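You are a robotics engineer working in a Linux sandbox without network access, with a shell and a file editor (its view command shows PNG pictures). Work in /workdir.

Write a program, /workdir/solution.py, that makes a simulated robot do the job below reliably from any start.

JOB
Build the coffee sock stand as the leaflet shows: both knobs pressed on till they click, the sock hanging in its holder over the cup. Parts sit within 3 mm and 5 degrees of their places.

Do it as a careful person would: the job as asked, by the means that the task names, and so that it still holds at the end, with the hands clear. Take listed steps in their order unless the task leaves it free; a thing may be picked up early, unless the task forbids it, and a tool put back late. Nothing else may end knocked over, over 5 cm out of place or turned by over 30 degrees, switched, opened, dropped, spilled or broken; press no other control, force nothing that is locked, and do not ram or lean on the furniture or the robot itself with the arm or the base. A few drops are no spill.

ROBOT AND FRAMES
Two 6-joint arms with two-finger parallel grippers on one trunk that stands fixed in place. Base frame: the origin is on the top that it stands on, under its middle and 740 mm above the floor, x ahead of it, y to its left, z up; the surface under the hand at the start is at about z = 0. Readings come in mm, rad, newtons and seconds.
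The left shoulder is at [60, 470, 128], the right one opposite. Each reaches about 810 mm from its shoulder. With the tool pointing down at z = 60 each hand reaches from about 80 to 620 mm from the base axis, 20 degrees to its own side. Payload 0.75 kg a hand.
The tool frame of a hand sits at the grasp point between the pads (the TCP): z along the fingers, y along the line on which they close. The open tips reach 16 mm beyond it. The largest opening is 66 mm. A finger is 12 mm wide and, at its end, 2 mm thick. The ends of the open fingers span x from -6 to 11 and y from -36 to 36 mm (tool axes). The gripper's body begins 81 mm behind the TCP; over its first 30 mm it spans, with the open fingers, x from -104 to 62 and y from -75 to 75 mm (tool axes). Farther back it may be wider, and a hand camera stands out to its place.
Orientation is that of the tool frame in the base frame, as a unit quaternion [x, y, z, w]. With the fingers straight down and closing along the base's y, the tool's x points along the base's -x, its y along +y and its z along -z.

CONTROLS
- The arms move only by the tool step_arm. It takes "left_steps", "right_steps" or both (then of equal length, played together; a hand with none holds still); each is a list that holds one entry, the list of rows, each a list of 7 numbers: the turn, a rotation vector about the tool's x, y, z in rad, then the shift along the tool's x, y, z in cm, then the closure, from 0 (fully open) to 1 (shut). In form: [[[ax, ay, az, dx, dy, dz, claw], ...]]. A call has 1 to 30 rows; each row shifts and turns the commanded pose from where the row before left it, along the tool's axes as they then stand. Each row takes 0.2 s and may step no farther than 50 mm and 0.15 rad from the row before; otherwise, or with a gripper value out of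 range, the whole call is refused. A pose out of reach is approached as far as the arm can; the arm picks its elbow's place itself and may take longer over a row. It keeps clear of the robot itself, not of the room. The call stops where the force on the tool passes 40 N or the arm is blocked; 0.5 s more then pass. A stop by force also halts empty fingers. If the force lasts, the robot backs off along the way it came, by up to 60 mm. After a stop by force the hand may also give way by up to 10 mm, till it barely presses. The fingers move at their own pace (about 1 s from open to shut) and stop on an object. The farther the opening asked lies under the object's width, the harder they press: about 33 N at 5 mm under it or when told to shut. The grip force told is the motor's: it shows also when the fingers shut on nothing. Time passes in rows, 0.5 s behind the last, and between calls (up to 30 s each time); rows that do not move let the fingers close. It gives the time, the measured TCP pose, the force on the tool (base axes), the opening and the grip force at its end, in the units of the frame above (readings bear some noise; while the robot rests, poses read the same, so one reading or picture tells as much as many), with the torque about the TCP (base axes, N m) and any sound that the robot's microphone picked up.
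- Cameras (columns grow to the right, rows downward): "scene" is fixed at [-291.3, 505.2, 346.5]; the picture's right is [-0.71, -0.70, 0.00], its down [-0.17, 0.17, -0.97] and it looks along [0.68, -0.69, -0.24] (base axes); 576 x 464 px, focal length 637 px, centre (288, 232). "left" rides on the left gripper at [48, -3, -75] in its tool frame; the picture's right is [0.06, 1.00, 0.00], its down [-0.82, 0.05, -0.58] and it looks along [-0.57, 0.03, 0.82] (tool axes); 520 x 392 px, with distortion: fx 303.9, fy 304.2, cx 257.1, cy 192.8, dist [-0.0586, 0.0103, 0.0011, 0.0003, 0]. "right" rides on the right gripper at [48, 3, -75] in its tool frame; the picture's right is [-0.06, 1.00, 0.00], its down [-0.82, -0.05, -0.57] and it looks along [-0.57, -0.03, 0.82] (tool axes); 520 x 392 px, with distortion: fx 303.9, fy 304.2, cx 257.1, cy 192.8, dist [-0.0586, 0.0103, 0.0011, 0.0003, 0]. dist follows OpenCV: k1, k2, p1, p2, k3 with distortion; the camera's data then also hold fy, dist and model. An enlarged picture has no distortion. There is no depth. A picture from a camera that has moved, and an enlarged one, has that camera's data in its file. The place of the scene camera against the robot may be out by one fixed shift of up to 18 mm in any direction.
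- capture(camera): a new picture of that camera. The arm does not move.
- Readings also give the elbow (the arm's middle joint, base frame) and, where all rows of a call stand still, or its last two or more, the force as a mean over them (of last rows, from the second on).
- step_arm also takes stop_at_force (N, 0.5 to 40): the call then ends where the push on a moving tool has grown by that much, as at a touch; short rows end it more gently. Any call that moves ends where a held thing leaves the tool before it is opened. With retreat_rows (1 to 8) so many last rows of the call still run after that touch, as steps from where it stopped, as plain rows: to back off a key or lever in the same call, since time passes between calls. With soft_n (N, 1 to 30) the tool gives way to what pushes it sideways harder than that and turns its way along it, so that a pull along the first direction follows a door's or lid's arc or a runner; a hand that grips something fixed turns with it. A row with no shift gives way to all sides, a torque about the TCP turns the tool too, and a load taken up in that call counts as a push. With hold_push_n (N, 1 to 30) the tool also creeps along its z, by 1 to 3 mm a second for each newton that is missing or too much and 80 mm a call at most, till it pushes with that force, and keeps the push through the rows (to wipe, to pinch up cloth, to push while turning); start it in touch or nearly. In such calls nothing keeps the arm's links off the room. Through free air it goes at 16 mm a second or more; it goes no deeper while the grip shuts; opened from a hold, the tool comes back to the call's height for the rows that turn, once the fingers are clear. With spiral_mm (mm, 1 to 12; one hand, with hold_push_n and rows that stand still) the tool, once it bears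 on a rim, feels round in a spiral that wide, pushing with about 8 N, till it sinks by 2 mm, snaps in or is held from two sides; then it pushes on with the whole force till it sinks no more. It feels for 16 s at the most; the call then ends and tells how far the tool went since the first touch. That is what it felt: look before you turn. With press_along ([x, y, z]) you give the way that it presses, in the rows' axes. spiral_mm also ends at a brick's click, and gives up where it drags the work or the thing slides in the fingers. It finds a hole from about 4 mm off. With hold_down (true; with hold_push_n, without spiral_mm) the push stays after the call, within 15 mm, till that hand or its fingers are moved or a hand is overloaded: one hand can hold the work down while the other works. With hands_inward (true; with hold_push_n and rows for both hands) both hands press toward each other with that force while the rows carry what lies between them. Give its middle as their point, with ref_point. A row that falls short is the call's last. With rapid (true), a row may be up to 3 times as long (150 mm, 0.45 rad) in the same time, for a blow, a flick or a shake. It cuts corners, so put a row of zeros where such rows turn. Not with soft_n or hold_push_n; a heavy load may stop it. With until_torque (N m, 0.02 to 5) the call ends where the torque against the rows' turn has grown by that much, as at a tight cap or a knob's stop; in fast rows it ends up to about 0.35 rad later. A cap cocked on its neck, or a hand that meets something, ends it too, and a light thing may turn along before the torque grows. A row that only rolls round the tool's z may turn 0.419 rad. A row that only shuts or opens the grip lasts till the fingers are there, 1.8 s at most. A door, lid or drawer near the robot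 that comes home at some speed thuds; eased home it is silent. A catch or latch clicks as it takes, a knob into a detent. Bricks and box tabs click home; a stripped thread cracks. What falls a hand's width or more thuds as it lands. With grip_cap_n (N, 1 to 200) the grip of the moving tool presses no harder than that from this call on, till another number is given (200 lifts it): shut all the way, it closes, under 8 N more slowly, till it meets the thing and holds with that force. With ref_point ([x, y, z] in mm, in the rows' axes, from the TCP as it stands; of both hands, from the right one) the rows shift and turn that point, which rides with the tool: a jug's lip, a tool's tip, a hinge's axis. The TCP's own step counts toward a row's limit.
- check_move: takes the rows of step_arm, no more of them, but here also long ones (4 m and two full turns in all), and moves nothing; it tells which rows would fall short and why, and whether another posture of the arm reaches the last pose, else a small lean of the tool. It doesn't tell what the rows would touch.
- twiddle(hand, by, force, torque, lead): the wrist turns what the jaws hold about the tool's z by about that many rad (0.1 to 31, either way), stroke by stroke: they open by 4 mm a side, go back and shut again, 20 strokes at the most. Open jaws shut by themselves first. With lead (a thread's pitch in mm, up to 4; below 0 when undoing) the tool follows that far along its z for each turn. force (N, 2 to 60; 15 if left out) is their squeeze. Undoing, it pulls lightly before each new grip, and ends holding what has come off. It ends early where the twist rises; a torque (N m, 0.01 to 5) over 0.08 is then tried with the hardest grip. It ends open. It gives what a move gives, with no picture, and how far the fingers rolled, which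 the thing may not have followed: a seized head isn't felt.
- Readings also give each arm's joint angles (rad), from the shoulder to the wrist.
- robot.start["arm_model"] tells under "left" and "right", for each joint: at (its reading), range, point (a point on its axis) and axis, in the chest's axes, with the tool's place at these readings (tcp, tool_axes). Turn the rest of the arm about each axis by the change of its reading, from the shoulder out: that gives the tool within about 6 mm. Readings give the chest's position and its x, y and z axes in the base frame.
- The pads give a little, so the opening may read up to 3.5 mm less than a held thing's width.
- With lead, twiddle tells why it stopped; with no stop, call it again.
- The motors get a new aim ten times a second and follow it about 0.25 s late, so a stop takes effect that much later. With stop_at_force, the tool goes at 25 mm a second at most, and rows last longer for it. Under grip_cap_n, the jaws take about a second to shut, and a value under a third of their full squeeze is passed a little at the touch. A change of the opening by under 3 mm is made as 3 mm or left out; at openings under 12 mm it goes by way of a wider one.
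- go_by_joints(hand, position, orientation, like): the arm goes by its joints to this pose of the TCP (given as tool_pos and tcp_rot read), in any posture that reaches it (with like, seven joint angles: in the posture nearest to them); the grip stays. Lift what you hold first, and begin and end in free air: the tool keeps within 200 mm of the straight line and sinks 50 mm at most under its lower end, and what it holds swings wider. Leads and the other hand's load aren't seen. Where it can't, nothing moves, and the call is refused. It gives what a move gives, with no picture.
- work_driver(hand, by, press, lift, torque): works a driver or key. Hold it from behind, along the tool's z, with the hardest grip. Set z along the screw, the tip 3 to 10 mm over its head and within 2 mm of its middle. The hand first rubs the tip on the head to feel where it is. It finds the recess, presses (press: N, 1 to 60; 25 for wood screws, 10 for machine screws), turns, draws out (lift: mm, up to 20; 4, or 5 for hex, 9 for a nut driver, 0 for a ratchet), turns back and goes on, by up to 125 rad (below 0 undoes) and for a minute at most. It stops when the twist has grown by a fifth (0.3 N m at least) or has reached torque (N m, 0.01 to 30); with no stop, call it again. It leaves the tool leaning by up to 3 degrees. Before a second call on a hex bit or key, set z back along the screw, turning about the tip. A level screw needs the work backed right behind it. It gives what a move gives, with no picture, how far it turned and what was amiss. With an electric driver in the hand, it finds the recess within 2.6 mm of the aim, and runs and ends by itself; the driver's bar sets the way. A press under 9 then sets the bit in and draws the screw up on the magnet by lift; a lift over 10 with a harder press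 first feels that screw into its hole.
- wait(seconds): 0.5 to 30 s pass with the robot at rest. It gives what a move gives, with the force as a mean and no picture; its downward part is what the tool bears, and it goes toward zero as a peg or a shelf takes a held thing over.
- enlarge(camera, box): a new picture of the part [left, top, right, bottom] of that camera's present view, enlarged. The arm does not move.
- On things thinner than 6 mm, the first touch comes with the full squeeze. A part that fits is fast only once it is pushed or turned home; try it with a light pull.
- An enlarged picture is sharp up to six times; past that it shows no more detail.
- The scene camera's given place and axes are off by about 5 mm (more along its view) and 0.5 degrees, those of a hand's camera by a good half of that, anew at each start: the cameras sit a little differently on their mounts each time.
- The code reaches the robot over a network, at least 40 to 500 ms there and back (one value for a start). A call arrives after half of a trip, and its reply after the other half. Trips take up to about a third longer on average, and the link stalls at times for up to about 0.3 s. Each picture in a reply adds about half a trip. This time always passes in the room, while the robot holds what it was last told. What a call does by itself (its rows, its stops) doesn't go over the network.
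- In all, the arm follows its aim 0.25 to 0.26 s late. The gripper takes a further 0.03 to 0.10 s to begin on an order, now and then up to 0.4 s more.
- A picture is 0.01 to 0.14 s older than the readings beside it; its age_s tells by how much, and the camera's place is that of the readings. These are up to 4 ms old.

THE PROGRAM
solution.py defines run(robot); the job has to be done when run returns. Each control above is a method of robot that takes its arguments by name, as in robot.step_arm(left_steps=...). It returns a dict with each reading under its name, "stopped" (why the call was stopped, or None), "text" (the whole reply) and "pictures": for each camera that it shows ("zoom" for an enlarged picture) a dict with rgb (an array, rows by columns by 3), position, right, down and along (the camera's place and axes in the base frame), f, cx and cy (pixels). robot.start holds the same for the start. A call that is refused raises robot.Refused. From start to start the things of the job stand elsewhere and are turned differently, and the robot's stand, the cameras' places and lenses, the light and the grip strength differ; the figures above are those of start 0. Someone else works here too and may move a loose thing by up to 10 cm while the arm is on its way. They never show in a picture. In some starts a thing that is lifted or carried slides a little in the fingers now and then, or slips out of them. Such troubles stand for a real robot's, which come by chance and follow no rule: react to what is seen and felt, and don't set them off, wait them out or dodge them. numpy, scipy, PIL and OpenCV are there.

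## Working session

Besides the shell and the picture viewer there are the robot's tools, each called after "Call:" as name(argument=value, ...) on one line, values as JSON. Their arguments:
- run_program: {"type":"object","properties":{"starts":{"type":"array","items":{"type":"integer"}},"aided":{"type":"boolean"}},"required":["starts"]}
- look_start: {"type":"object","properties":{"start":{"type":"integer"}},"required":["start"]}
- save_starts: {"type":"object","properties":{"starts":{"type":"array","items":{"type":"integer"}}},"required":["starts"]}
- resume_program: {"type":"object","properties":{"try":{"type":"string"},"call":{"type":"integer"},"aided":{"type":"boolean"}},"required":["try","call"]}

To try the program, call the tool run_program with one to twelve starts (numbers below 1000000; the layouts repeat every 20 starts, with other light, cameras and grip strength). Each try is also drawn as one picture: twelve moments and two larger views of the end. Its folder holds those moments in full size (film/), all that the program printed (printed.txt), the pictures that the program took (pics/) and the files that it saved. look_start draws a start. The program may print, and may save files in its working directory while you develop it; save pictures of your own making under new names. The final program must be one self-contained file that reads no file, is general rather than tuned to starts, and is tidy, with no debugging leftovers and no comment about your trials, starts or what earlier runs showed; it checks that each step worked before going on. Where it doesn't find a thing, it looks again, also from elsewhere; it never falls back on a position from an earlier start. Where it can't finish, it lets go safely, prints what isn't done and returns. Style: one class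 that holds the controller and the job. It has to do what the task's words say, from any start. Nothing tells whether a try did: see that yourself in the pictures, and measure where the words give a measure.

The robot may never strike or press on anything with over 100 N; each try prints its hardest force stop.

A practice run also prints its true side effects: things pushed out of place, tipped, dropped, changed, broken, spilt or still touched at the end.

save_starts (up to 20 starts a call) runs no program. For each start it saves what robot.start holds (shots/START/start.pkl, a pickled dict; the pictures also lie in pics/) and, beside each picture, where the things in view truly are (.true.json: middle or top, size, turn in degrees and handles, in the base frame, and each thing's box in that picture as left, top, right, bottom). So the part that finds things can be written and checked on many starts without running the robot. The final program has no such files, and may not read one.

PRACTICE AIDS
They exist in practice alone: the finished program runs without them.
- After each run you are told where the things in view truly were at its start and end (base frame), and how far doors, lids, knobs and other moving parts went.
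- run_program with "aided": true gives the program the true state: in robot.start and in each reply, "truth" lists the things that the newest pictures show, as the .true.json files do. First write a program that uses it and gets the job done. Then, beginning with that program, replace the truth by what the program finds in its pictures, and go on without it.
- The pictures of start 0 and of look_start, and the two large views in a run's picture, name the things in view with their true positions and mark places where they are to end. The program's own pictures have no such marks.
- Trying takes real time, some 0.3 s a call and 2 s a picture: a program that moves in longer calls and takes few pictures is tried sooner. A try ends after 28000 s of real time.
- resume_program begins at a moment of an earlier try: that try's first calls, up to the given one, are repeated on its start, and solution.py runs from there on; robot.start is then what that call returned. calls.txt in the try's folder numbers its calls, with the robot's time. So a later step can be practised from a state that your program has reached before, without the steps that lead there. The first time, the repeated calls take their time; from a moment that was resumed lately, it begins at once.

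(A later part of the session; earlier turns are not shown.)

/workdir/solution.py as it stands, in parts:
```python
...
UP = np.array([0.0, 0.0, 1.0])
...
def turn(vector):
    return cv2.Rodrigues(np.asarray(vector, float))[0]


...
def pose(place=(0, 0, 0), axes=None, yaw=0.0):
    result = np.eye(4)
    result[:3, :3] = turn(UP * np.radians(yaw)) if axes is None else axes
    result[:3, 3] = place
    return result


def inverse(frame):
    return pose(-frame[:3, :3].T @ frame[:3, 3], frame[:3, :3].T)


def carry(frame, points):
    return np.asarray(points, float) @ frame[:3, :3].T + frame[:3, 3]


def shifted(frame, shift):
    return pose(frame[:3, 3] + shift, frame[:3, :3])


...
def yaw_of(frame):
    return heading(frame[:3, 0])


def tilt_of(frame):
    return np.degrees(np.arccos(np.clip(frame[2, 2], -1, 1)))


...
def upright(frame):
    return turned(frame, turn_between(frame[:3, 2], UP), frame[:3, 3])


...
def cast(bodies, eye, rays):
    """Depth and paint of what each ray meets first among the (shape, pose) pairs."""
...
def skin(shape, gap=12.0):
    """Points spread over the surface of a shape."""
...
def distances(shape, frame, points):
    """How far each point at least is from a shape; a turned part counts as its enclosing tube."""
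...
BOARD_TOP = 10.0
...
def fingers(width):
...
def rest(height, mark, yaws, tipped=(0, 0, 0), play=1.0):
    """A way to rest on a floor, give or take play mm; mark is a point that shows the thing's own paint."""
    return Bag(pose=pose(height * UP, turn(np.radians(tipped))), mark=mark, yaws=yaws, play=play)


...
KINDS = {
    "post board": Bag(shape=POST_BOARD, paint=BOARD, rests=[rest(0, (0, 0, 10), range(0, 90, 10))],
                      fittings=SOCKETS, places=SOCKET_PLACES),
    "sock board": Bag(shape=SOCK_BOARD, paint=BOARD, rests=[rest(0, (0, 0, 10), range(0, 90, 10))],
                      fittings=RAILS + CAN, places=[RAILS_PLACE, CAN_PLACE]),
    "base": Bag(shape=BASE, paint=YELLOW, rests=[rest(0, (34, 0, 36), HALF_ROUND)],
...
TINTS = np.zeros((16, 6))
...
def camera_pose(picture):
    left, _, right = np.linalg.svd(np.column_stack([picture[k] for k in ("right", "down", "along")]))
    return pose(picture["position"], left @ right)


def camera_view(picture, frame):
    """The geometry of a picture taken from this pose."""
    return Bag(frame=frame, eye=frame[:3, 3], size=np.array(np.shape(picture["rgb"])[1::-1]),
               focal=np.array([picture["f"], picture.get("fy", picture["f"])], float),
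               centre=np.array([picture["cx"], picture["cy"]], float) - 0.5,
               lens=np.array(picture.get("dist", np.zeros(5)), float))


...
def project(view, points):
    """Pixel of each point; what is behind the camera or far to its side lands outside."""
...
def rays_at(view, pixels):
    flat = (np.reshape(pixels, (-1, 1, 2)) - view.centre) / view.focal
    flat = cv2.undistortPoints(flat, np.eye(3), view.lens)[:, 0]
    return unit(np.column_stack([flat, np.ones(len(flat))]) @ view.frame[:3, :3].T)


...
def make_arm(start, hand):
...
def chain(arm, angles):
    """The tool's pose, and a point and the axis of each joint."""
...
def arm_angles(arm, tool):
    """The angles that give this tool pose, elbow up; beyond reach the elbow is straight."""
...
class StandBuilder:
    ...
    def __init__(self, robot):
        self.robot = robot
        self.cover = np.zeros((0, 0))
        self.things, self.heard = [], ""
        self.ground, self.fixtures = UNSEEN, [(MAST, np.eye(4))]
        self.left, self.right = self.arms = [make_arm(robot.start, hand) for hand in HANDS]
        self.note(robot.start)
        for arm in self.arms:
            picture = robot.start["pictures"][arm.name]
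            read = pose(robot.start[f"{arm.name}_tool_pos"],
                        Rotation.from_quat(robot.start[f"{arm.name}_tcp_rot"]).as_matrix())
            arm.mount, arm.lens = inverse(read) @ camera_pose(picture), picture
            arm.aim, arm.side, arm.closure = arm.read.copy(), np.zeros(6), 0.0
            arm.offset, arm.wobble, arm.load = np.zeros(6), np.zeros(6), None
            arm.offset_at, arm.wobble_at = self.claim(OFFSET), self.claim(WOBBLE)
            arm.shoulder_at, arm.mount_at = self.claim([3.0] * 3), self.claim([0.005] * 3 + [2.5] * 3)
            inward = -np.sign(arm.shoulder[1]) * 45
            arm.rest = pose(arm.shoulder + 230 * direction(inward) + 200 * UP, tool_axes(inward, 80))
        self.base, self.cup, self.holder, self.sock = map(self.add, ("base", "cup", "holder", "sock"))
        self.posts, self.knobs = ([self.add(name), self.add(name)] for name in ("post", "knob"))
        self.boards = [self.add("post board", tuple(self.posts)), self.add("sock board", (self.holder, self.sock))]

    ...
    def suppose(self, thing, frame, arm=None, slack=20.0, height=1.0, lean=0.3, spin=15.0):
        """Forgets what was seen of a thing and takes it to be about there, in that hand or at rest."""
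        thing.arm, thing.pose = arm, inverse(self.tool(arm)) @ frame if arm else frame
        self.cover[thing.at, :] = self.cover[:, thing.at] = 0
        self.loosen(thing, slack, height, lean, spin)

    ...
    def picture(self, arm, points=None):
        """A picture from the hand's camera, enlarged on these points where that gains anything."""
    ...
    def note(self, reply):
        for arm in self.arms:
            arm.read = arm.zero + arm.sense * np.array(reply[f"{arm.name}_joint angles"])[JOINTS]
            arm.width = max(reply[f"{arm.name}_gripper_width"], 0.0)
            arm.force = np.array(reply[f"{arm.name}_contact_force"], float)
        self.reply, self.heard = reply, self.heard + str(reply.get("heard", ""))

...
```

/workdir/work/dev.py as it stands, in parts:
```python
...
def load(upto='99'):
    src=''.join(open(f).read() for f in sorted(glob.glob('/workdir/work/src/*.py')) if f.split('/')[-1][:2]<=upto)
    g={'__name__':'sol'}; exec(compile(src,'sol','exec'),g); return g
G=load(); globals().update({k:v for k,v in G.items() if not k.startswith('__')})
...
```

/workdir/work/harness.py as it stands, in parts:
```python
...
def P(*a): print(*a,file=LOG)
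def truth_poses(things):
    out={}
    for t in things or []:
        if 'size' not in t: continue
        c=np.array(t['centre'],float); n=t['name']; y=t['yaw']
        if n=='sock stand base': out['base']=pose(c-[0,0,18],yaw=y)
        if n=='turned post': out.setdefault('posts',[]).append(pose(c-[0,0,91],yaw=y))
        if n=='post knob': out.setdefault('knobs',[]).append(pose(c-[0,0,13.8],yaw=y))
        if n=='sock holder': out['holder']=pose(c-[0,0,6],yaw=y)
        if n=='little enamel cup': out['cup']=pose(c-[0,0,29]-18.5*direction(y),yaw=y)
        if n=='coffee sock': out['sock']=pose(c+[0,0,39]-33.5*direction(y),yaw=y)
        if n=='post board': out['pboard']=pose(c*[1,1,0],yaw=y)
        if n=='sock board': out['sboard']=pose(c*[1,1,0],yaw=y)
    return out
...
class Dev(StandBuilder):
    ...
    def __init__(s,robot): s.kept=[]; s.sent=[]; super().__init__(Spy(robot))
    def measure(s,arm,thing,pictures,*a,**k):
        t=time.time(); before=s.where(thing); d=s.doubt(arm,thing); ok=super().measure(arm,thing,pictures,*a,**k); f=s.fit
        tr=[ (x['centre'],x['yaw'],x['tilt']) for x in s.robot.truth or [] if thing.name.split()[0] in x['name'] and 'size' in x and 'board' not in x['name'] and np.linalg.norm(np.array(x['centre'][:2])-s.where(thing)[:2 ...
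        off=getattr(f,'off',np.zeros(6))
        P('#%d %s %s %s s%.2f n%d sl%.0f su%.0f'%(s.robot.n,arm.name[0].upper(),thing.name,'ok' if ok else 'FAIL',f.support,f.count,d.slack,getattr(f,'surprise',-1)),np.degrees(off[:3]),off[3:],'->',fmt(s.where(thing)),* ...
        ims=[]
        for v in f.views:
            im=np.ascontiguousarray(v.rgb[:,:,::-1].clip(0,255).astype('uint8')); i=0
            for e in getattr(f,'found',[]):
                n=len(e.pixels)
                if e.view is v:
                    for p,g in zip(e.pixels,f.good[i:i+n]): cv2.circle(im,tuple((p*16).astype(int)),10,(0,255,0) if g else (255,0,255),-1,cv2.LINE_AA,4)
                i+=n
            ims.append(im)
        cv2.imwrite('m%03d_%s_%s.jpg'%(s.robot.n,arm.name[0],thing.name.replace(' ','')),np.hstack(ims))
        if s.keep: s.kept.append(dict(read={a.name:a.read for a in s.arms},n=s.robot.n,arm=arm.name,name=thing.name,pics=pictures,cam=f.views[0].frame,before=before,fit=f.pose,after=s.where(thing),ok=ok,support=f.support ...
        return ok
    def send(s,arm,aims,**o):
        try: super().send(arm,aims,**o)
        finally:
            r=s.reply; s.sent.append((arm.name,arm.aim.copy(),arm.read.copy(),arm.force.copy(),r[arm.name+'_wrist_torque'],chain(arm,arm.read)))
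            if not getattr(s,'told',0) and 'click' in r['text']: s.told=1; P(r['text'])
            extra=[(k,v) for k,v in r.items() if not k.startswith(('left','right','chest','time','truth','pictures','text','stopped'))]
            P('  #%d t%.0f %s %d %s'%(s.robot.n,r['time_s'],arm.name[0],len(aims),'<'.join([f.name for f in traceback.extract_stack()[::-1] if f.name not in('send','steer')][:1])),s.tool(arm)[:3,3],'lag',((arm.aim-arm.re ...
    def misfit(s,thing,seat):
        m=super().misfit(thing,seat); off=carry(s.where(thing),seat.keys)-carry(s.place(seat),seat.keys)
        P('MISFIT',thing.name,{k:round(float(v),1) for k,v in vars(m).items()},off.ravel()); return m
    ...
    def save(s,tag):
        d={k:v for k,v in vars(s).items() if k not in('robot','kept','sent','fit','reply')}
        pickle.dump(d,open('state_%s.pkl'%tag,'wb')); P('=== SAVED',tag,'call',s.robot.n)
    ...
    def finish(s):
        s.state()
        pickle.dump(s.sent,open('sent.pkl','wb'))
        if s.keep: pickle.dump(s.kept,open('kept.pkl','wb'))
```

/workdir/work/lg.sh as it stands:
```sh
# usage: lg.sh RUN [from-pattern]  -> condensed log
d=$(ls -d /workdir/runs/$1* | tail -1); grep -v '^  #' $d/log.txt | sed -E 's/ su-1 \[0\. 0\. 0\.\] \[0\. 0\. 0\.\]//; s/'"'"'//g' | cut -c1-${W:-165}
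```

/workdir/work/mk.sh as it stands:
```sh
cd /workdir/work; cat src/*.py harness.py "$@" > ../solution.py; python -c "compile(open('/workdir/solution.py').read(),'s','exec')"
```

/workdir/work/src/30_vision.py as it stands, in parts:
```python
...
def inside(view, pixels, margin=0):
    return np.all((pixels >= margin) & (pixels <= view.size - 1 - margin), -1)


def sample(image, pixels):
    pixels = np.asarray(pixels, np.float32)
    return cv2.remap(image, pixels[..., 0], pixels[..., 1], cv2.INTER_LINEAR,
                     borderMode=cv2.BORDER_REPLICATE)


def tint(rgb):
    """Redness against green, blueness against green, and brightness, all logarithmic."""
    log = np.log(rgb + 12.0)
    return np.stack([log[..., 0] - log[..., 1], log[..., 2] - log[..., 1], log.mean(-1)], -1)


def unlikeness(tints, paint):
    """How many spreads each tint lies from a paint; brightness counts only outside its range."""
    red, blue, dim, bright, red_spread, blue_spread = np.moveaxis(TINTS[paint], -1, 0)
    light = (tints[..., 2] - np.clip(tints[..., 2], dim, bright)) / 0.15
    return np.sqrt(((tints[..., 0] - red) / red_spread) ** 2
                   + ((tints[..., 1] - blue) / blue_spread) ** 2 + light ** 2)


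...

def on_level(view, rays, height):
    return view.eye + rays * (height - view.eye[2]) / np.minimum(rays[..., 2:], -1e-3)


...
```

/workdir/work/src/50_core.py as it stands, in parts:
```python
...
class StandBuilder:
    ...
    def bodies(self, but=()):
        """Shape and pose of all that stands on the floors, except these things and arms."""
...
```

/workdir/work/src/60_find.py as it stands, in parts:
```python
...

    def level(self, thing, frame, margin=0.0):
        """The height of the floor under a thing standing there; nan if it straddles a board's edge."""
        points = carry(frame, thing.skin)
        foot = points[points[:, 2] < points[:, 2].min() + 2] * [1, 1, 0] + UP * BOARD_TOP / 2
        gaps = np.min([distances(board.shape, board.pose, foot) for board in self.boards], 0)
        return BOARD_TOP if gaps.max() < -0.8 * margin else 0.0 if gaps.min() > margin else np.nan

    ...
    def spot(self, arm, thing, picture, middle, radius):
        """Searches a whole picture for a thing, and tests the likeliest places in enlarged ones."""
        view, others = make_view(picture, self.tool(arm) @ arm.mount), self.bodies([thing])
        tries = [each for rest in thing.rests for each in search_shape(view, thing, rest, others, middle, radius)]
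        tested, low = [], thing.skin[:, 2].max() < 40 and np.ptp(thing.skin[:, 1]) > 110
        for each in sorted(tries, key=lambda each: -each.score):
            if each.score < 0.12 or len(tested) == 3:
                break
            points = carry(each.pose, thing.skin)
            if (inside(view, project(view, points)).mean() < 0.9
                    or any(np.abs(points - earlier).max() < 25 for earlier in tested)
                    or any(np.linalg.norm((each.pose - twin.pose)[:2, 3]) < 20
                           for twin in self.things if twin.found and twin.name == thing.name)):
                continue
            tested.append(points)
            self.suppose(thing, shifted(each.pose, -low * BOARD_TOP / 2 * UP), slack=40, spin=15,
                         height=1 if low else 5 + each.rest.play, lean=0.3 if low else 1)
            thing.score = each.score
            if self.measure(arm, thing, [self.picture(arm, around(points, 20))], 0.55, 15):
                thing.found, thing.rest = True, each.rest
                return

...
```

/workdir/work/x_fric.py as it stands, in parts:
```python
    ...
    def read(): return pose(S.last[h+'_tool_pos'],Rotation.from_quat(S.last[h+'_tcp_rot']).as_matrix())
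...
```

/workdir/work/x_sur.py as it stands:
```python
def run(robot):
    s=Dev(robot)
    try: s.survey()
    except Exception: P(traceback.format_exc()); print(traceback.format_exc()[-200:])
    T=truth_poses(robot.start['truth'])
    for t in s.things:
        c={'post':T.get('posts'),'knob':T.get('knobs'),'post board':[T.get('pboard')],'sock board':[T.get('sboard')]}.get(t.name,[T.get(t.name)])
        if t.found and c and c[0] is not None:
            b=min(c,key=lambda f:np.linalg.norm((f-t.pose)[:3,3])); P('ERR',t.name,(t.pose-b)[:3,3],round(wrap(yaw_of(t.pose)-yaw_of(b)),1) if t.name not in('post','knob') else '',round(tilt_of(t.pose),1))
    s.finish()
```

Call:
run_program(starts=[20,21,30,33], aided=true)

```text
start 20: the program ran to its end; ended at 15 s after 6 calls; force stops 0; side effects: none; picture: runs/022_start20/film.png
truly, at the start (base frame, mm): sock stand base middle [334.0, -108.0, 18.0], turned -91.0 degrees; turned post middle [350.0, 195.0, 121.0], turned -90.0 degrees; turned post middle [350.0, 120.0, 121.0], turned -90.0 degrees; sock holder middle [236.0, -350.0, 26.0], turned -86.0 degrees; coffee sock middle [350.0, -330.0, 71.0], turned -86.0 degrees; little enamel cup middle [276.0, 79.0, 39.0], turned -95.0 degrees; post knob middle [225.0, 205.0, 24.0], turned -90.0 degrees; post knob middle [283.0, 205.0, 24.0], turned -90.0 degrees; post board middle [290.0, 140.0, 15.0], turned -90.0 degrees; sock board middle [291.0, -346.0, 55.0], turned -86.0 degrees; sock stand leaflet middle [576.0, -15.0, 133.0], turned -85.0 degrees
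truly, at the end (base frame, mm): sock stand base middle [334.0, -108.0, 18.0], turned -91.0 degrees; turned post middle [350.0, 195.0, 121.0], turned -90.0 degrees; turned post middle [350.0, 120.0, 121.0], turned -90.0 degrees; sock holder middle [236.0, -350.0, 26.0], turned -86.0 degrees; coffee sock middle [350.0, -330.0, 71.0], turned -86.0 degrees; little enamel cup middle [276.0, 79.0, 39.0], turned -95.0 degrees; post knob middle [225.0, 205.0, 24.0], turned -90.0 degrees; post knob middle [283.0, 205.0, 24.0], turned -90.0 degrees; sock board middle [291.0, -346.0, 55.0], turned -86.0 degrees; post board middle [290.0, 140.0, 15.0], turned -90.0 degrees; sock stand leaflet middle [576.0, -15.0, 133.0], turned -85.0 degrees
slack=40, spin=15,
                                           ^^^^
TypeError: The numpy boolean negative, the `-` operator, is not supported, use the `~` operator or the logical_not function instead.

start 21: the program ran to its end; ended at 13 s after 6 calls; force stops 0; side effects: none; picture: runs/022_start21/film.png
truly, at the start (base frame, mm): sock stand base middle [222.0, -8.0, 18.0], turned -174.0 degrees; turned post middle [298.0, 239.0, 121.0], turned -90.0 degrees; turned post middle [298.0, 164.0, 121.0], turned -90.0 degrees; sock holder middle [199.0, -292.0, 26.0], turned -79.0 degrees; coffee sock middle [310.0, -260.0, 71.0], turned -79.0 degrees; little enamel cup middle [193.0, 141.0, 39.0], turned -90.0 degrees; post knob middle [173.0, 249.0, 24.0], turned -90.0 degrees; post knob middle [231.0, 249.0, 24.0], turned -90.0 degrees; post board middle [238.0, 184.0, 15.0], turned -90.0 degrees; sock stand leaflet middle [518.0, 76.0, 133.0], turned -95.0 degrees; sock board middle [253.0, -282.0,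 55.0], turned -79.0 degrees
truly, at the end (base frame, mm): sock stand base middle [222.0, -8.0, 18.0], turned -174.0 degrees; turned post middle [298.0, 239.0, 121.0], turned -90.0 degrees; turned post middle [298.0, 164.0, 121.0], turned -90.0 degrees; sock holder middle [199.0, -292.0, 26.0], turned -79.0 degrees; coffee sock middle [310.0, -260.0, 71.0], turned -79.0 degrees; little enamel cup middle [193.0, 141.0, 39.0], turned -90.0 degrees; post knob middle [173.0, 249.0, 24.0], turned -90.0 degrees; post knob middle [231.0, 249.0, 24.0], turned -90.0 degrees; post board middle [238.0, 184.0, 15.0], turned -90.0 degrees; sock board middle [253.0, -282.0, 55.0], turned -79.0 degrees; sock stand leaflet middle [518.0, 76.0, 133.0], turned -95.0 degrees
slack=40, spin=15,
                                           ^^^^
TypeError: The numpy boolean negative, the `-` operator, is not supported, use the `~` operator or the logical_not function instead.

start 30: the program ran to its end; ended at 13 s after 6 calls; force stops 0; side effects: none; picture: runs/022_start30/film.png
truly, at the start (base frame, mm): sock stand base middle [273.0, -11.0, 18.0], turned -29.0 degrees; turned post middle [350.0, 295.0, 121.0], turned -90.0 degrees; turned post middle [350.0, 220.0, 121.0], turned -90.0 degrees; sock holder middle [221.0, -289.0, 26.0], turned -87.0 degrees; coffee sock middle [351.0, -297.0, 68.0], turned 78.0 degrees; little enamel cup middle [245.0, 196.0, 39.0], turned -90.0 degrees; post knob middle [235.0, 277.0, 24.0], turned -77.0 degrees; post knob middle [283.0, 305.0, 24.0], turned -90.0 degrees; post board middle [290.0, 240.0, 15.0], turned -90.0 degrees; sock board middle [276.0, -286.0, 55.0], turned -87.0 degrees; sock stand leaflet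 middle [607.0, 101.0, 133.0], turned -91.0 degrees
truly, at the end (base frame, mm): sock stand base middle [273.0, -11.0, 18.0], turned -29.0 degrees; turned post middle [350.0, 295.0, 121.0], turned -90.0 degrees; turned post middle [350.0, 220.0, 121.0], turned -90.0 degrees; sock holder middle [221.0, -289.0, 26.0], turned -87.0 degrees; coffee sock middle [351.0, -297.0, 68.0], turned 78.0 degrees; little enamel cup middle [245.0, 196.0, 39.0], turned -90.0 degrees; post knob middle [283.0, 305.0, 24.0], turned -90.0 degrees; sock board middle [276.0, -286.0, 55.0], turned -87.0 degrees; post board middle [290.0, 240.0, 15.0], turned -90.0 degrees
slack=40, spin=15,
                                           ^^^^
TypeError: The numpy boolean negative, the `-` operator, is not supported, use the `~` operator or the logical_not function instead.

start 33: the program ran to its end; ended at 12 s after 6 calls; force stops 0; side effects: none; picture: runs/022_start33/film.png
truly, at the start (base frame, mm): sock stand base middle [290.0, 69.0, 18.0], turned 162.0 degrees; turned post middle [292.0, 332.0, 121.0], turned -91.0 degrees; turned post middle [291.0, 257.0, 121.0], turned -91.0 degrees; sock holder middle [184.0, -218.0, 26.0], turned -80.0 degrees; coffee sock middle [295.0, -186.0, 71.0], turned -80.0 degrees; little enamel cup middle [186.0, 235.0, 39.0], turned -91.0 degrees; post knob middle [217.0, 312.0, 24.0], turned 74.0 degrees; post knob middle [246.0, 264.0, 24.0], turned -16.0 degrees; post board middle [232.0, 278.0, 15.0], turned -91.0 degrees; sock stand leaflet middle [554.0, 174.0, 133.0], turned -94.0 degrees; sock board middle [238.0, -209.0, 55.0], turned -80.0 degrees
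truly, at the end (base frame, mm): sock stand base middle [290.0, 69.0, 18.0], turned 162.0 degrees; turned post middle [292.0, 332.0, 121.0], turned -91.0 degrees; turned post middle [291.0, 257.0, 121.0], turned -91.0 degrees; sock holder middle [184.0, -218.0, 26.0], turned -80.0 degrees; coffee sock middle [295.0, -186.0, 71.0], turned -80.0 degrees; little enamel cup middle [186.0, 235.0, 39.0], turned -91.0 degrees; post knob middle [217.0, 312.0, 24.0], turned 74.0 degrees; post knob middle [246.0, 264.0, 24.0], turned -16.0 degrees; sock board middle [238.0, -209.0, 55.0], turned -80.0 degrees; post board middle [232.0, 278.0, 15.0], turned -91.0 degrees; sock stand leaflet middle [554.0, 174.0, 133.0], turned -94.0 degrees
slack=40, spin=15,
                                           ^^^^
TypeError: The numpy boolean negative, the `-` operator, is not supported, use the `~` operator or the logical_not function instead.
```

```bash
cd /workdir/work; for n in 20 21; do sh lg.sh 022_start$n | grep -v '^    '; done
```

```text
#0 L fingers ok s0.97 n139 sl9 su4 [-0.2  0.3 -0.2] [-0.8 -4.3  2.5] -> (330.8 129.7 252.7) y179.9 t179.2
#2 R fingers ok s0.99 n147 sl9 su4 [-0.   0.   0.3] [ 2.  -2.1 -3.4] -> (316.9 -158.4 253.1) y-180.0 t179.2
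Traceback (most recent call last):
  File "solution.py", line 1541, in run
  File "solution.py", line 1215, in survey
  File "solution.py", line 1204, in find
  File "solution.py", line 1182, in spot
TypeError: The numpy boolean negative, the `-` operator, is not supported, use the `~` operator or the logical_not function instead.

left offset [0. 0. 0. 0. 0. 0.] wob [0. 0. 0. 0. 0. 0.] sh [ 60.3 470.  128. ] mount [ 46.8  -0.1 -72.4]
right offset [0. 0. 0. 0. 0. 0.] wob [0. 0. 0. 0. 0. 0.] sh [  60.1 -470.   128. ] mount [ 48.5   4.5 -77.8]
#0 L fingers ok s0.94 n137 sl9 su6 [-0.1  0.1  0.1] [ 4.3 -1.6 -4.6] -> (303.5 184.0 254.2) y179.9 t179.4
#2 R fingers ok s0.97 n143 sl9 su7 [0.5 0.1 0.3] [ 3.5 -2.6 -4.2] -> (281.5 -69.6 288.2) y-179.9 t179.2
Traceback (most recent call last):
  File "solution.py", line 1541, in run
  File "solution.py", line 1215, in survey
  File "solution.py", line 1204, in find
  File "solution.py", line 1182, in spot
TypeError: The numpy boolean negative, the `-` operator, is not supported, use the `~` operator or the logical_not function instead.

left offset [0. 0. 0. 0. 0. 0.] wob [0. 0. 0. 0. 0. 0.] sh [ 60.2 470.  128. ] mount [ 51.3  -2.7 -78.8]
right offset [0. 0. 0. 0. 0. 0.] wob [0. 0. 0. 0. 0. 0.] sh [  60. -470.  128.] mount [ 50.5   5.4 -78.3]
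```

```bash
cd /workdir/work; python - <<'E'
s=open('harness.py').read()
s=s.replace('''    def misfit(s''','''    def spot(s,arm,thing,picture,*a):
        t=time.time(); s.views=getattr(s,'views',[])
        if not any(v['pic'] is picture for v in s.views):
            s.views.append(dict(pic=picture,arm=arm.name,n=s.robot.n,cam=s.tool(arm)@arm.mount,tool={a.name:s.tool(a) for a in s.arms},width={a.name:a.width for a in s.arms})); cv2.imwrite('v%03d.png'%s.robot.n,picture['rgb'][:,:,::-1])
        thing.score=0; super().spot(arm,thing,picture,*a); P('SPOT',thing.name,thing.found,'score %.2f %.1fs'%(thing.score,time.time()-t))
    def misfit(s''')
s=s.replace("'sent','fit','reply')","'sent','fit','reply','views')")
s=s.replace("        pickle.dump(s.sent,open('sent.pkl','wb'))\n","        pickle.dump(s.sent,open('sent.pkl','wb')); pickle.dump(getattr(s,'views',[]),open('views.pkl','wb'))\n")
open('harness.py','w').write(s)
s=open('src/60_find.py').read()
s=s.replace("tested, low = [], thing.skin[:, 2].max() < 40 and np.ptp(thing.skin[:, 1]) > 110","tested, on_table = [], thing is self.base or bool(thing.carries)")
s=s.replace('''            self.suppose(thing, shifted(each.pose, -low * BOARD_TOP / 2 * UP), slack=40, spin=15,
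                         height=1 if low else 5 + each.rest.play, lean=0.3 if low else 1)
''','''            if on_table:
                self.suppose(thing, shifted(each.pose, -BOARD_TOP / 2 * UP), slack=40)
            else:
                self.suppose(thing, each.pose, slack=40, height=5 + each.rest.play, lean=each.rest.play)
''')
open('src/60_find.py','w').write(s)
E
cat > fake.py <<'E'
"""offline stand-in: python fake.py LAYOUT [event ...]  (runs /workdir/solution.py in /tmp/fk<LAYOUT>)"""
import os,sys,pickle,json,glob,numpy as np,cv2
n=int(sys.argv[1]); EV=sys.argv[2:]
os.makedirs(f'/tmp/fk{n}',exist_ok=True); os.chdir(f'/tmp/fk{n}'); os.system('rm -f *')
G={'__name__':'sol'}; exec(compile(open('/workdir/solution.py').read(),'/workdir/solution.py','exec'),G)
from types import SimpleNamespace as Bag
g=Bag(**G)
exec(open('/workdir/work/dev.py').read().split('def truth_poses')[1].join(['def truth_poses','']),dict(G,json=json),L:={})
def truth():
    th={}
    for cam in ['scene','left','right']:
        for t in json.load(open(f'/workdir/shots/{n%20}/pics/000_{cam}.true.json'))['things']: th[(t['name'],tuple(t.get('centre',[0])))]=t
    return list(th.values())
def col(p):
    r,b,lo,hi=g.TINTS[p][:4]; m=(lo+hi)/2; gg=m-(r+b)/3
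    return np.exp([gg+r,gg,gg+b])-12
COL=np.array([col(p) for p in range(16)]); COL[0]=(95,62,38); COL[g.GREY]=(38,33,30); COL[g.LINING]=(70,60,50)
class Robot:
    class Refused(Exception): pass
    def __init__(s):
        s.start=pickle.load(open(f'/workdir/shots/{n%20}/start.pkl','rb')); s.start['truth']=truth(); T=L['truth_poses'](s.start['truth'])
        s.rng=np.random.default_rng(n); s.t=0; s.calls=0; s.heard=None
        mk=lambda name,f: Bag(name=name,kind=g.KINDS[name],shape=g.KINDS[name].shape,pose=f,arm=None)
        s.things=[mk('base',T['base']),*[mk('post',p) for p in T['posts']],*[mk('knob',p) for p in T['knobs']],mk('cup',T['cup']),mk('holder',T['holder']),mk('sock',T['sock'])]
        s.fixed=[(g.POST_BOARD+g.SOCKETS,T['pboard']),(g.SOCK_BOARD+g.RAILS+g.CAN,T['sboard'])]
        s.arms={h:g.make_arm(s.start,h) for h in g.HANDS}
        for h,a in s.arms.items():
            a.read=a.zero+a.sense*np.array(s.start[h+'_joint angles'])[g.JOINTS]; a.off=s.rng.normal(0,0.7*g.OFFSET); a.width=66.; a.cmd=g.chain(a,a.read).tool; a.lens=s.start['pictures'][h]; a.load=None
            a.mount=g.inverse(g.pose(s.start[h+'_tool_pos'],g.Rotation.from_quat(s.start[h+'_tcp_rot']).as_matrix()))@g.camera_pose(a.lens); a.side=np.zeros(6)
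        s.start['pictures']={h:{**a.lens,'rgb':s.render(a,a.lens)['rgb']} for h,a in s.arms.items()}
    def tool(s,a): return g.chain(a,a.read+a.off).tool
    def render(s,a,lens):
        v=g.camera_view(lens,s.tool(a)@a.mount); W,H=v.size; px=np.stack(np.meshgrid(np.arange(W),np.arange(H)),-1).astype(float)
        rays=g.rays_at(v,px).reshape(H,W,3); D=np.full((H,W),np.inf); Pn=np.zeros((H,W),int)
        for shape,f in s.fixed+[(t.shape,t.pose) for t in s.things]+[(g.fingers(b.width)+(g.PALM if b is not a else []),s.tool(b)) for b in s.arms.values()]:
            for part in shape:
                if not hasattr(part,'sk'): part.sk=g.skin([part],8)
                q=g.project(v,g.carry(f,part.sk)); lo=np.clip(q.min(0)-8,0,v.size).astype(int); hi=np.clip(q.max(0)+8,0,v.size).astype(int)
                if (hi<=lo).any(): continue
                sl=(slice(lo[1],hi[1]),slice(lo[0],hi[0])); d,p=g.cast([([part],f)],v.eye,rays[sl].reshape(-1,3)); d=d.reshape(D[sl].shape); m=d<D[sl]
                D[sl][m]=d[m]; Pn[sl][m]=p.reshape(m.shape)[m]
        return {**lens,'rgb':(cv2.GaussianBlur(COL[Pn],(0,0),0.7)+s.rng.normal(0,1.5,(H,W,3))).clip(0,255).astype('uint8')}
    def reply(s,stopped=None,**k):
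        s.calls+=1; r=dict(time_s=s.t,stopped=stopped,text='',**k)
        if s.heard: r['heard'],s.heard=s.heard,None
        for h,a in s.arms.items():
            q=np.zeros(7); q[g.JOINTS]=(a.read-a.zero)*a.sense
            r.update({h+'_joint angles':q,h+'_gripper_width':a.width,h+'_contact_force':[0,0,0],h+'_wrist_torque':[0,0,0],h+'_gripper_force':0})
        return r
    def capture(s,camera): a=s.arms[camera]; return s.reply(pictures={camera:s.render(a,a.lens)})
    def enlarge(s,camera,box):
        a=s.arms[camera]; k=520/(box[2]-box[0]); l=a.lens
        return s.reply(pictures={'zoom':s.render(a,dict(rgb=l['rgb'],f=l['f']*k,cx=(l['cx']-box[0])*k,cy=(l['cy']-box[1])*k))})
    def event(s,a):
        for e in list(EV):
            kind,name,*arg=e.split(':')
            for t in [t for t in s.things if t.name==name]:
                if kind=='move' and not a.load and np.linalg.norm((s.tool(a)-t.pose)[:3,3])<float(arg[2]):
                    t.pose=g.shifted(t.pose,(float(arg[0]),float(arg[1]),0)); EV.remove(e); print('EVENT',e,s.calls); return
                if kind in('drop','slide') and a.load is t and t.pose[2,3]>t.z0+float(arg[0]):
                    EV.remove(e); print('EVENT',e,s.calls)
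                    if kind=='slide': t.held=g.pose((0,0,4))@g.pose(axes=g.turn([0,np.radians(float(arg[1])),0]))@t.held; return
                    r=t.kind.rests[int(arg[1])]; p=t.pose[:3,3]*[1,1,0]; on=min(g.distances(sh[:1],f,p[None]+[0,0,5])[0] for sh,f in s.fixed)<0
                    t.pose=g.pose(p+[0,0,10*on],yaw=s.rng.uniform(0,360))@r.pose; a.load=None; a.width=0; return 'the held thing left the tool'
    def step_arm(s,**k):
        (h,rows),=[(key[:-6],v[0]) for key,v in k.items() if key.endswith('_steps')]; a=s.arms[h]; assert len(rows)<=30
        for r in rows:
            assert np.linalg.norm(r[:3])<=0.15 and np.linalg.norm(r[3:6])<=5,r
            a.cmd=a.cmd@g.pose(np.array(r[3:6])*10,g.turn(r[:3])); aim=g.arm_angles(a,a.cmd); old=a.read; a.read=np.clip(a.read,aim-g.FRICTION,aim+g.FRICTION); s.t+=0.2
            want=66*(1-r[6]); T=s.tool(a)
            if a.load and want>a.width:
                t,a.load=a.load,None; t.pose=g.upright(t.pose) if g.tilt_of(t.pose)<20 else t.pose
                if t.name=='base': t.pose[2,3]=0
            if not a.load and want<1 and a.width>1:
                for t in s.things:
                    d=[np.linalg.norm(g.carry(t.pose@hh.pose,(2.5,0,10))-g.carry(T,(2.5,0,10))) for hh in t.kind.grasps]
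                    if min(d)<7: a.load=t; t.held=g.inverse(T)@t.pose; t.z0=t.pose[2,3]; a.width=t.kind.width-0.5; break
            if not a.load: a.width=want
            else:
                t=a.load; new=T@t.held; b=s.things[0].pose; loc=g.carry(g.inverse(b),new[:3,3]); over=abs(loc[0])<100 and abs(loc[1])<30
                floor={'post':30,'cup':30,'holder':205,'knob':217,'sock':217}.get(t.name,-9) if over else -9
                if new[2,3]<floor and new[2,3]<t.pose[2,3]:
                    if t.name=='knob': s.heard='snap'
                    a.read=old
                else: t.pose=new
            if (why:=s.event(a)): a.cmd=g.chain(a,a.read).tool; return s.reply(why)
        return s.reply()
R=Robot(); G['run'](R); b=R.things[0].pose
print('calls',R.calls,'time',round(R.t),'base',b[:3,3].round(),round(g.yaw_of(b)))
for t in R.things[1:]: o=g.inverse(b)@t.pose; print(' ',t.name,o[:3,3].round(1),round(g.yaw_of(o)),round(g.tilt_of(o),1),end=';')
E
sh mk.sh x_sur.py; time python fake.py 0; grep -v '^  #' /tmp/fk0/log.txt | grep -E "SPOT|ERR|Err|File" | cut -c1-150
```

```text
calls 44 time 27 base [ 334. -108.    0.] -91
  post [-303.2   10.7   30. ] 1 0.0;  post [-228.2   12.    30. ] 1 0.0;  knob [-311.1 -114.4   10.2] 1 0.0;  knob [-312.1  -56.5   10.2] 1 0.0;  cup [-204.4  -60.    10. ] -4 0.0;  holder [243.7 -93.8  20. ] 5 0.0;  sock [188.3  17.  110. ] 5 0.0;SPOT base True score 0.48 1.6s
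SPOT post True score 0.43 0.5s
SPOT post True score 0.37 0.4s
SPOT cup True score 0.45 2.7s
SPOT knob True score 0.21 0.6s
SPOT knob True score 0.13 1.3s
SPOT holder False score 0.34 5.6s
SPOT sock False score 0.37 12.9s
SPOT post board False score 0.17 2.0s
SPOT holder False score 0.19 4.6s
SPOT sock True score 0.29 7.0s
SPOT post board True score 0.53 1.4s
SPOT holder True score 0.55 4.3s
SPOT sock board True score 0.32 2.0s
ERR base [-1.3 -0.8 -0.3] -179.9 0.1
ERR cup [-1.3 -1.4  0. ] 0.1 0.0
ERR holder [-0.9 -1.4 -3. ] -179.9 0.0
ERR sock [-24.9 243.4 -10. ] 175.3 0.0
ERR post [-1.2 -1.4  0. ]  0.0
ERR post [-1.5 -1.2  0. ]  0.0
ERR knob [  -0.1 -402.7  -10.2]  0.0
ERR knob [  -1.4 -395.     2. ]  1.1
ERR post board [-0.4  0.6 -0. ] 90.1 0.1
ERR sock board [-2.2 -0.5 -0.2] 90.1 0.1
real	0m53.899s
user	0m56.487s
sys	0m1.254s
```

```bash
cd /workdir/work; grep -v '^  #' /tmp/fk0/log.txt | grep -E "^#" | cut -c1-110 | head -24; python - <<'E'
s=open('src/30_vision.py').read()
s=s.replace('''def on_level(''','''def filling(view, shape, frame, others):
    """The share of a shape's visible faces that show their paint."""
    points = carry(frame, skin(shape, 6.0))
    pixels = project(view, points * 0.9 + 0.1 * points.mean(0))
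    pixels = pixels[inside(view, pixels)][::1 + len(points) // 1000]
    if not len(pixels):
        return 0.0
    rays = rays_at(view, pixels)
    depth, paint = cast([(shape, frame)], view.eye, rays)
    shown = depth < cast(others, view.eye, rays)[0]
    return np.sum(shown & (unlikeness(tint(sample(view.rgb, pixels[None])[0]), paint) < 3)) / (shown.sum() + 1)


def on_level(''')
open('src/30_vision.py','w').write(s)
s=open('harness.py').read()
s=s.replace("P('#%d %s %s %s s%.2f n%d sl%.0f su%.0f'%(s.robot.n,arm.name[0].upper(),thing.name,'ok' if ok else 'FAIL',f.support,","P('#%d %s %s %s s%.2f f%.2f n%d sl%.0f su%.0f'%(s.robot.n,arm.name[0].upper(),thing.name,'ok' if ok else 'FAIL',f.support,filling(f.views[0],thing.shape,f.pose,s.bodies([thing])),")
open('harness.py','w').write(s)
s=open('src/60_find.py').read()
s=s.replace('''                    or any(np.linalg.norm((each.pose - twin.pose)[:2, 3]) < 20
                           for twin in self.things if twin.found and twin.name == thing.name)):''','''                    or not on_table and self.crowding(thing, points) > 0.15):''')
s=s.replace('''    def level(''','''    def crowding(self, thing, points):
        """The share of these points that lie in or close to other things."""
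        return np.mean(np.min([distances(shape, place, points) for shape, place in self.bodies([thing])], 0) < 3)

    def level(''')
s=s.replace("each.score < 0.12","each.score < 0.1")
open('src/60_find.py','w').write(s)
E
sh mk.sh x_sur.py; time python fake.py 0; grep -v '^  #' /tmp/fk0/log.txt | grep -E "SPOT|ERR|Err|File|^#" | cut -c1-110
```

```text
#0 L fingers ok s1.00 n145 sl9 su0 [-0. -0. -0.] [-0.1 -0.   0.2] -> (348.6 67.2 252.2) y180.0 t179.2
#2 R fingers ok s1.00 n145 sl9 su0 [0. 0. 0.] [-0.   0.   0.1] -> (349.3 -230.2 253.2) y179.9 t179.2
#7 L base ok s1.00 n462 sl156 su0 [0.1 0.4 5.6] [ 3.5 -4.1 -0.4] -> (335.1 -107.7 0.0) y89.3 t0.0 T(334 -108 1
#8 L post ok s0.93 n270 sl125 su1 [ 0.  0. -0.] [-3.4  1.6  5.3] -> (350.4 119.7 28.8) y0.0 t0.1 T(350 120 121
#9 L post ok s0.93 n373 sl124 su0 [-0.  0. -0.] [-1.8 -0.5  4.7] -> (349.9 194.4 28.6) y0.0 t0.1 T(350 195 121
#10 L cup ok s1.00 n353 sl123 su0 [-0.1  0.  -4.7] [1.2 0.3 4. ] -> (278.5 96.1 8.1) y-94.6 t0.1 T(276 79 39 -
#11 L knob ok s0.66 n43 sl134 su4 [-1.3 -3.2  2.5] [ 0.3 -1.9  2.6] -> (285.3 -197.1 6.0) y7.1 t1.1
#12 L knob FAIL s0.18 n10 sl125 su-1 [0. 0. 0.] [0. 0. 0.] -> (285.4 -20.5 5.0) y0.0 t0.0
#13 L knob FAIL s0.06 n4 sl129 su-1 [0. 0. 0.] [0. 0. 0.] -> (284.5 -123.9 5.0) y0.0 t0.0
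#14 L knob ok s0.58 n45 sl131 su6 [-2.  -3.3 14.4] [ 0.  -9.7 11.4] -> (282.4 -189.0 11.4) y9.3 t1.1
#15 L holder FAIL s0.49 n27 sl128 su-1 [0. 0. 0.] [0. 0. 0.] -> (325.9 -123.2 12.0) y96.0 t0.0
#16 L holder FAIL s0.07 n5 sl128 su-1 [0. 0. 0.] [0. 0. 0.] -> (344.6 -122.7 12.0) y84.0 t0.0
#17 L holder FAIL s0.14 n30 sl128 su-1 [0. 0. 0.] [0. 0. 0.] -> (354.9 -123.6 12.0) y72.0 t0.0
#18 L sock FAIL s0.31 n21 sl132 su-1 [0. 0. 0.] [0. 0. 0.] -> (135.2 -241.6 105.0) y-15.0 t0.0
#19 L sock FAIL s0.32 n22 sl131 su-1 [0. 0. 0.] [0. 0. 0.] -> (137.0 -210.7 105.0) y-15.0 t0.0
#20 L sock FAIL s0.36 n32 sl130 su-1 [0. 0. 0.] [0. 0. 0.] -> (159.2 -198.2 105.0) y-45.0 t0.0
#21 L post board FAIL s0.43 n69 sl123 su-1 [0. 0. 0.] [0. 0. 0.] -> (286.0 92.3 -0.0) y0.0 t0.0
#22 L post board FAIL s0.44 n69 sl123 su-1 [0. 0. 0.] [0. 0. 0.] -> (287.0 66.7 -0.0) y0.0 t0.0
#23 L post board FAIL s0.21 n20 sl124 su-1 [0. 0. 0.] [0. 0. 0.] -> (394.3 140.7 0.0) y0.0 t0.0
#26 L holder FAIL s0.09 n24 sl129 su-1 [0. 0. 0.] [0. 0. 0.] -> (453.1 33.5 12.0) y132.0 t0.0
#27 L holder FAIL s0.14 n37 sl127 su-1 [0. 0. 0.] [0. 0. 0.] -> (356.5 31.8 12.0) y48.0 t0.0
#28 L holder FAIL s0.05 n10 sl128 su-1 [0. 0. 0.] [0. 0. 0.] -> (415.7 124.1 12.0) y120.0 t0.0
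#29 L sock ok s0.58 n31 sl129 su0 [ 0.1 -0.4 -0.6] [ 0.3 -2.4  1.7] -> (322.3 -52.9 106.0) y89.4 t0.1
#30 L post board ok s0.99 n201 sl124 su0 [-0.1  0.2  0.2] [-1.8 -3.3 -2. ] -> (290.6 142.3 -0.1) y0.6 t0.0
calls 67 time 44 base [ 334. -108.    0.] -91
  post [-303.2   10.7   30. ] 1 0.0;  post [-228.2   12.    30. ] 1 0.0;  knob [-311.1 -114.4   10.2] 1 0.0;  knob [-312.1  -56.5   10.2] 1 0.0;  cup [-204.4  -60.    10. ] -4 0.0;  holder [243.7 -93.8  20. ] 5 0.0;  sock [188.3  17.  110. ] 5 0.0;#0 L fingers ok s1.00 f1.00 n145 sl9 su0 [-0. -0. -0.] [-0.1 -0.   0.2] -> (348.6 67.2 252.2) y180.0 t179.2
#2 R fingers ok s1.00 f0.99 n145 sl9 su0 [0. 0. 0.] [-0.   0.   0.1] -> (349.3 -230.2 253.2) y179.9 t179.2
#7 L base ok s1.00 f1.00 n462 sl156 su0 [0.1 0.4 5.6] [ 3.5 -4.1 -0.4] -> (335.1 -107.7 0.0) y89.3 t0.0 T(334 
SPOT base True score 0.48 1.5s
#8 L post ok s0.93 f0.98 n270 sl125 su1 [ 0.  0. -0.] [-3.4  1.6  5.3] -> (350.4 119.7 28.8) y0.0 t0.1 T(350 1
SPOT post True score 0.43 0.4s
#9 L post ok s0.93 f0.99 n373 sl124 su0 [-0.  0. -0.] [-1.8 -0.5  4.7] -> (349.9 194.4 28.6) y0.0 t0.1 T(350 1
SPOT post True score 0.37 0.6s
#10 L cup ok s1.00 f1.00 n353 sl123 su0 [-0.1  0.  -4.7] [1.2 0.3 4. ] -> (278.5 96.1 8.1) y-94.6 t0.1 T(276 7
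SPOT cup True score 0.45 2.7s
SPOT knob False score 0.00 0.1s
SPOT knob False score 0.00 0.1s
#11 L holder FAIL s0.36 f0.00 n22 sl131 su-1 [0. 0. 0.] [0. 0. 0.] -> (532.9 33.1 12.0) y168.0 t0.0
#12 L holder FAIL s0.12 f0.25 n31 sl138 su-1 [0. 0. 0.] [0. 0. 0.] -> (312.9 -252.3 12.0) y24.0 t0.0
#13 L holder FAIL s0.13 f0.40 n47 sl140 su-1 [0. 0. 0.] [0. 0. 0.] -> (268.7 -287.0 12.0) y48.0 t0.0
SPOT holder False score 0.21 5.8s
#14 L sock FAIL s0.34 f0.97 n28 sl136 su-1 [0. 0. 0.] [0. 0. 0.] -> (147.6 -219.6 105.0) y-30.0 t0.0
#15 L sock FAIL s0.30 f0.94 n19 sl135 su-1 [0. 0. 0.] [0. 0. 0.] -> (140.2 -213.9 105.0) y-15.0 t0.0
#16 L sock FAIL s0.38 f0.97 n25 sl137 su-1 [0. 0. 0.] [0. 0. 0.] -> (137.4 -240.2 105.0) y-15.0 t0.0
SPOT sock False score 0.36 11.6s
#17 L post board FAIL s0.46 f0.67 n69 sl123 su-1 [0. 0. 0.] [0. 0. 0.] -> (287.8 86.3 0.0) y0.0 t0.0
#18 L post board FAIL s0.21 f0.49 n21 sl125 su-1 [0. 0. 0.] [0. 0. 0.] -> (394.2 140.7 0.0) y0.0 t0.0
#19 L post board FAIL s0.46 f0.65 n68 sl123 su-1 [0. 0. 0.] [0. 0. 0.] -> (289.3 87.5 0.0) y80.0 t0.0
SPOT post board False score 0.17 2.0s
#22 L knob ok s1.00 f0.99 n107 sl124 su0 [0.3 0.1 0. ] [-0.7  1.6  1.9] -> (226.9 202.9 6.2) y0.0 t0.1 T(225 2
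SPOT knob True score 0.60 0.2s
#23 L knob ok s1.00 f0.99 n106 sl123 su0 [0.3 0.1 0. ] [-0.4  0.4  1.8] -> (285.3 203.2 6.3) y-0.0 t0.1 T(283 
SPOT knob True score 0.59 0.2s
#24 L holder FAIL s0.10 f0.06 n23 sl129 su-1 [0. 0. 0.] [0. 0. 0.] -> (455.8 2.6 12.0) y132.0 t0.0
#25 L holder FAIL s0.31 f0.35 n13 sl130 su-1 [0. 0. 0.] [0. 0. 0.] -> (234.8 -39.3 12.0) y48.0 t0.0
#26 L holder FAIL s0.12 f0.28 n30 sl127 su-1 [0. 0. 0.] [0. 0. 0.] -> (325.5 35.1 12.0) y12.0 t0.0
SPOT holder False score 0.19 4.3s
#27 L sock FAIL s0.22 f0.75 n24 sl131 su-1 [0. 0. 0.] [0. 0. 0.] -> (241.8 -64.7 105.0) y45.0 t0.0
#28 L sock FAIL s0.23 f0.76 n18 sl128 su-1 [0. 0. 0.] [0. 0. 0.] -> (212.0 6.1 105.0) y0.0 t0.0
#29 L sock FAIL s0.24 f0.73 n20 sl127 su-1 [0. 0. 0.] [0. 0. 0.] -> (215.9 31.8 105.0) y-15.0 t0.0
SPOT sock False score 0.38 10.1s
#30 L post board ok s0.98 f0.96 n137 sl124 su0 [-0.  -0.1  0.4] [ 5.9 -5.5 -1.3] -> (291.5 139.3 -0.1) y0.3 t0
SPOT post board True score 0.46 1.4s
#34 R holder ok s0.99 f1.00 n460 sl136 su1 [ 1.1  2.3 -2.1] [-2.7 -0.1  5.5] -> (221.0 -347.0 16.2) y93.8 t2.1
SPOT holder True score 0.55 3.6s
#35 R sock FAIL s0.50 f0.64 n69 sl130 su-1 [0. 0. 0.] [0. 0. 0.] -> (340.0 -462.5 105.0) y90.0 t0.0
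#36 R sock FAIL s0.38 f0.61 n45 sl131 su-1 [0. 0. 0.] [0. 0. 0.] -> (363.5 -469.5 105.0) y105.0 t0.0
#37 R sock FAIL s0.15 f0.97 n11 sl131 su-1 [0. 0. 0.] [0. 0. 0.] -> (261.8 -138.0 105.0) y-75.0 t0.0
SPOT sock False score 0.27 9.0s
#40 R sock FAIL s0.15 f0.15 n41 sl128 su-1 [0. 0. 0.] [0. 0. 0.] -> (371.8 -160.1 105.0) y-150.0 t0.0
#41 R sock FAIL s0.08 f0.59 n8 sl129 su-1 [0. 0. 0.] [0. 0. 0.] -> (399.6 -159.9 105.0) y-165.0 t0.0
#42 R sock FAIL s0.06 f0.06 n26 sl128 su-1 [0. 0. 0.] [0. 0. 0.] -> (369.8 -164.7 105.0) y135.0 t0.0
SPOT sock False score 0.15 11.2s
#46 L sock FAIL s0.38 f0.97 n41 sl129 su-1 [0. 0. 0.] [0. 0. 0.] -> (192.2 -231.3 105.0) y75.0 t0.0
#47 L sock FAIL s0.14 f0.34 n38 sl127 su-1 [0. 0. 0.] [0. 0. 0.] -> (232.9 -173.6 105.0) y75.0 t0.0
#48 L sock FAIL s0.15 f0.91 n11 sl129 su-1 [0. 0. 0.] [0. 0. 0.] -> (211.8 -230.6 105.0) y90.0 t0.0
SPOT sock False score 0.21 10.9s
#51 L sock FAIL s0.18 f0.31 n19 sl124 su-1 [0. 0. 0.] [0. 0. 0.] -> (299.9 34.1 105.0) y75.0 t0.0
#52 L sock FAIL s0.18 f0.38 n19 sl124 su-1 [0. 0. 0.] [0. 0. 0.] -> (325.6 29.7 105.0) y90.0 t0.0
#53 L sock FAIL s0.10 f0.08 n17 sl124 su-1 [0. 0. 0.] [0. 0. 0.] -> (234.7 49.2 105.0) y60.0 t0.0
SPOT sock False score 0.29 10.9s
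#57 R sock ok s0.99 f0.87 n689 sl130 su1 [ 2.1 -0.1  4.2] [ -5.1 -11.2  12.6] -> (344.4 -295.0 108.3) y-86.4 t
SPOT sock True score 0.24 8.8s
#58 R sock board ok s0.90 f0.90 n160 sl128 su1 [0.5 0.3 3.6] [ -0.1 -19.4  -0.7] -> (288.4 -346.9 -0.1) y3.5 t
SPOT sock board True score 0.32 2.3s
#60 R fingers ok s1.00 f0.90 n140 sl3 su0 [-0.  0.  0.] [ 0.   0.  -0.1] -> (244.6 -139.3 174.3) y-162.3 t170.
#60 R base ok s0.99 f0.99 n301 sl43 su0 [-0.   0.2 -1. ] [ 0.3 -5.5 -0.3] -> (334.5 -110.6 -0.2) y89.1 t0.1 T(
#62 R fingers ok s1.00 f0.99 n145 sl3 su0 [-0.  0.  0.] [-0.  0. -0.] -> (332.2 -214.7 167.5) y-92.5 t177.0
#62 R base ok s1.00 f1.00 n286 sl11 su0 [0.1 0.  0. ] [-1.5  0.3  0.2] -> (333.9 -110.3 -0.2) y88.9 t0.0 T(334
#65 L fingers ok s1.00 f0.96 n145 sl3 su0 [-0.  0. -0.] [-0.  -0.1 -0.1] -> (354.1 -16.9 174.5) y80.3 t170.0
#65 L base ok s1.00 f1.00 n274 sl16 su0 [-0.1 -0.1  0. ] [-0.1  0.1 -2.3] -> (333.3 -109.4 -0.2) y89.0 t0.0 T(
#67 L fingers ok s0.96 f0.98 n135 sl3 su0 [-0. -0. -0.] [ 0.1 -0.  -0.1] -> (252.4 -58.5 174.2) y150.2 t170.0
#67 L base ok s0.99 f1.00 n300 sl11 su0 [-0.   0.1  0. ] [-0.2  0.  -0.7] -> (333.3 -109.3 -0.3) y89.0 t0.0 T(
ERR base [-0.7 -1.3 -0.3] 180.0 0.0
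ERR cup [-0.4 -1.6  0. ] -0.1 0.0
ERR holder [-1.5 -1.4 -3. ] 179.9 0.0
ERR sock [-2.3  1.2  0. ] -0.0 0.0
ERR post [-0.3 -1.8  0. ]  0.0
ERR post [-0.4 -1.5  0. ]  0.0
ERR knob [ 0.3 -2.3 -0.2]  0.0
ERR knob [ 0.7 -2.3 -0.2]  0.0
ERR post board [-0.1 -1.2 -0. ] 90.0 0.0
ERR sock board [-2.7  0.6 -0.1] 90.0 0.0
real	1m46.458s
user	1m53.386s
sys	0m2.622s
```

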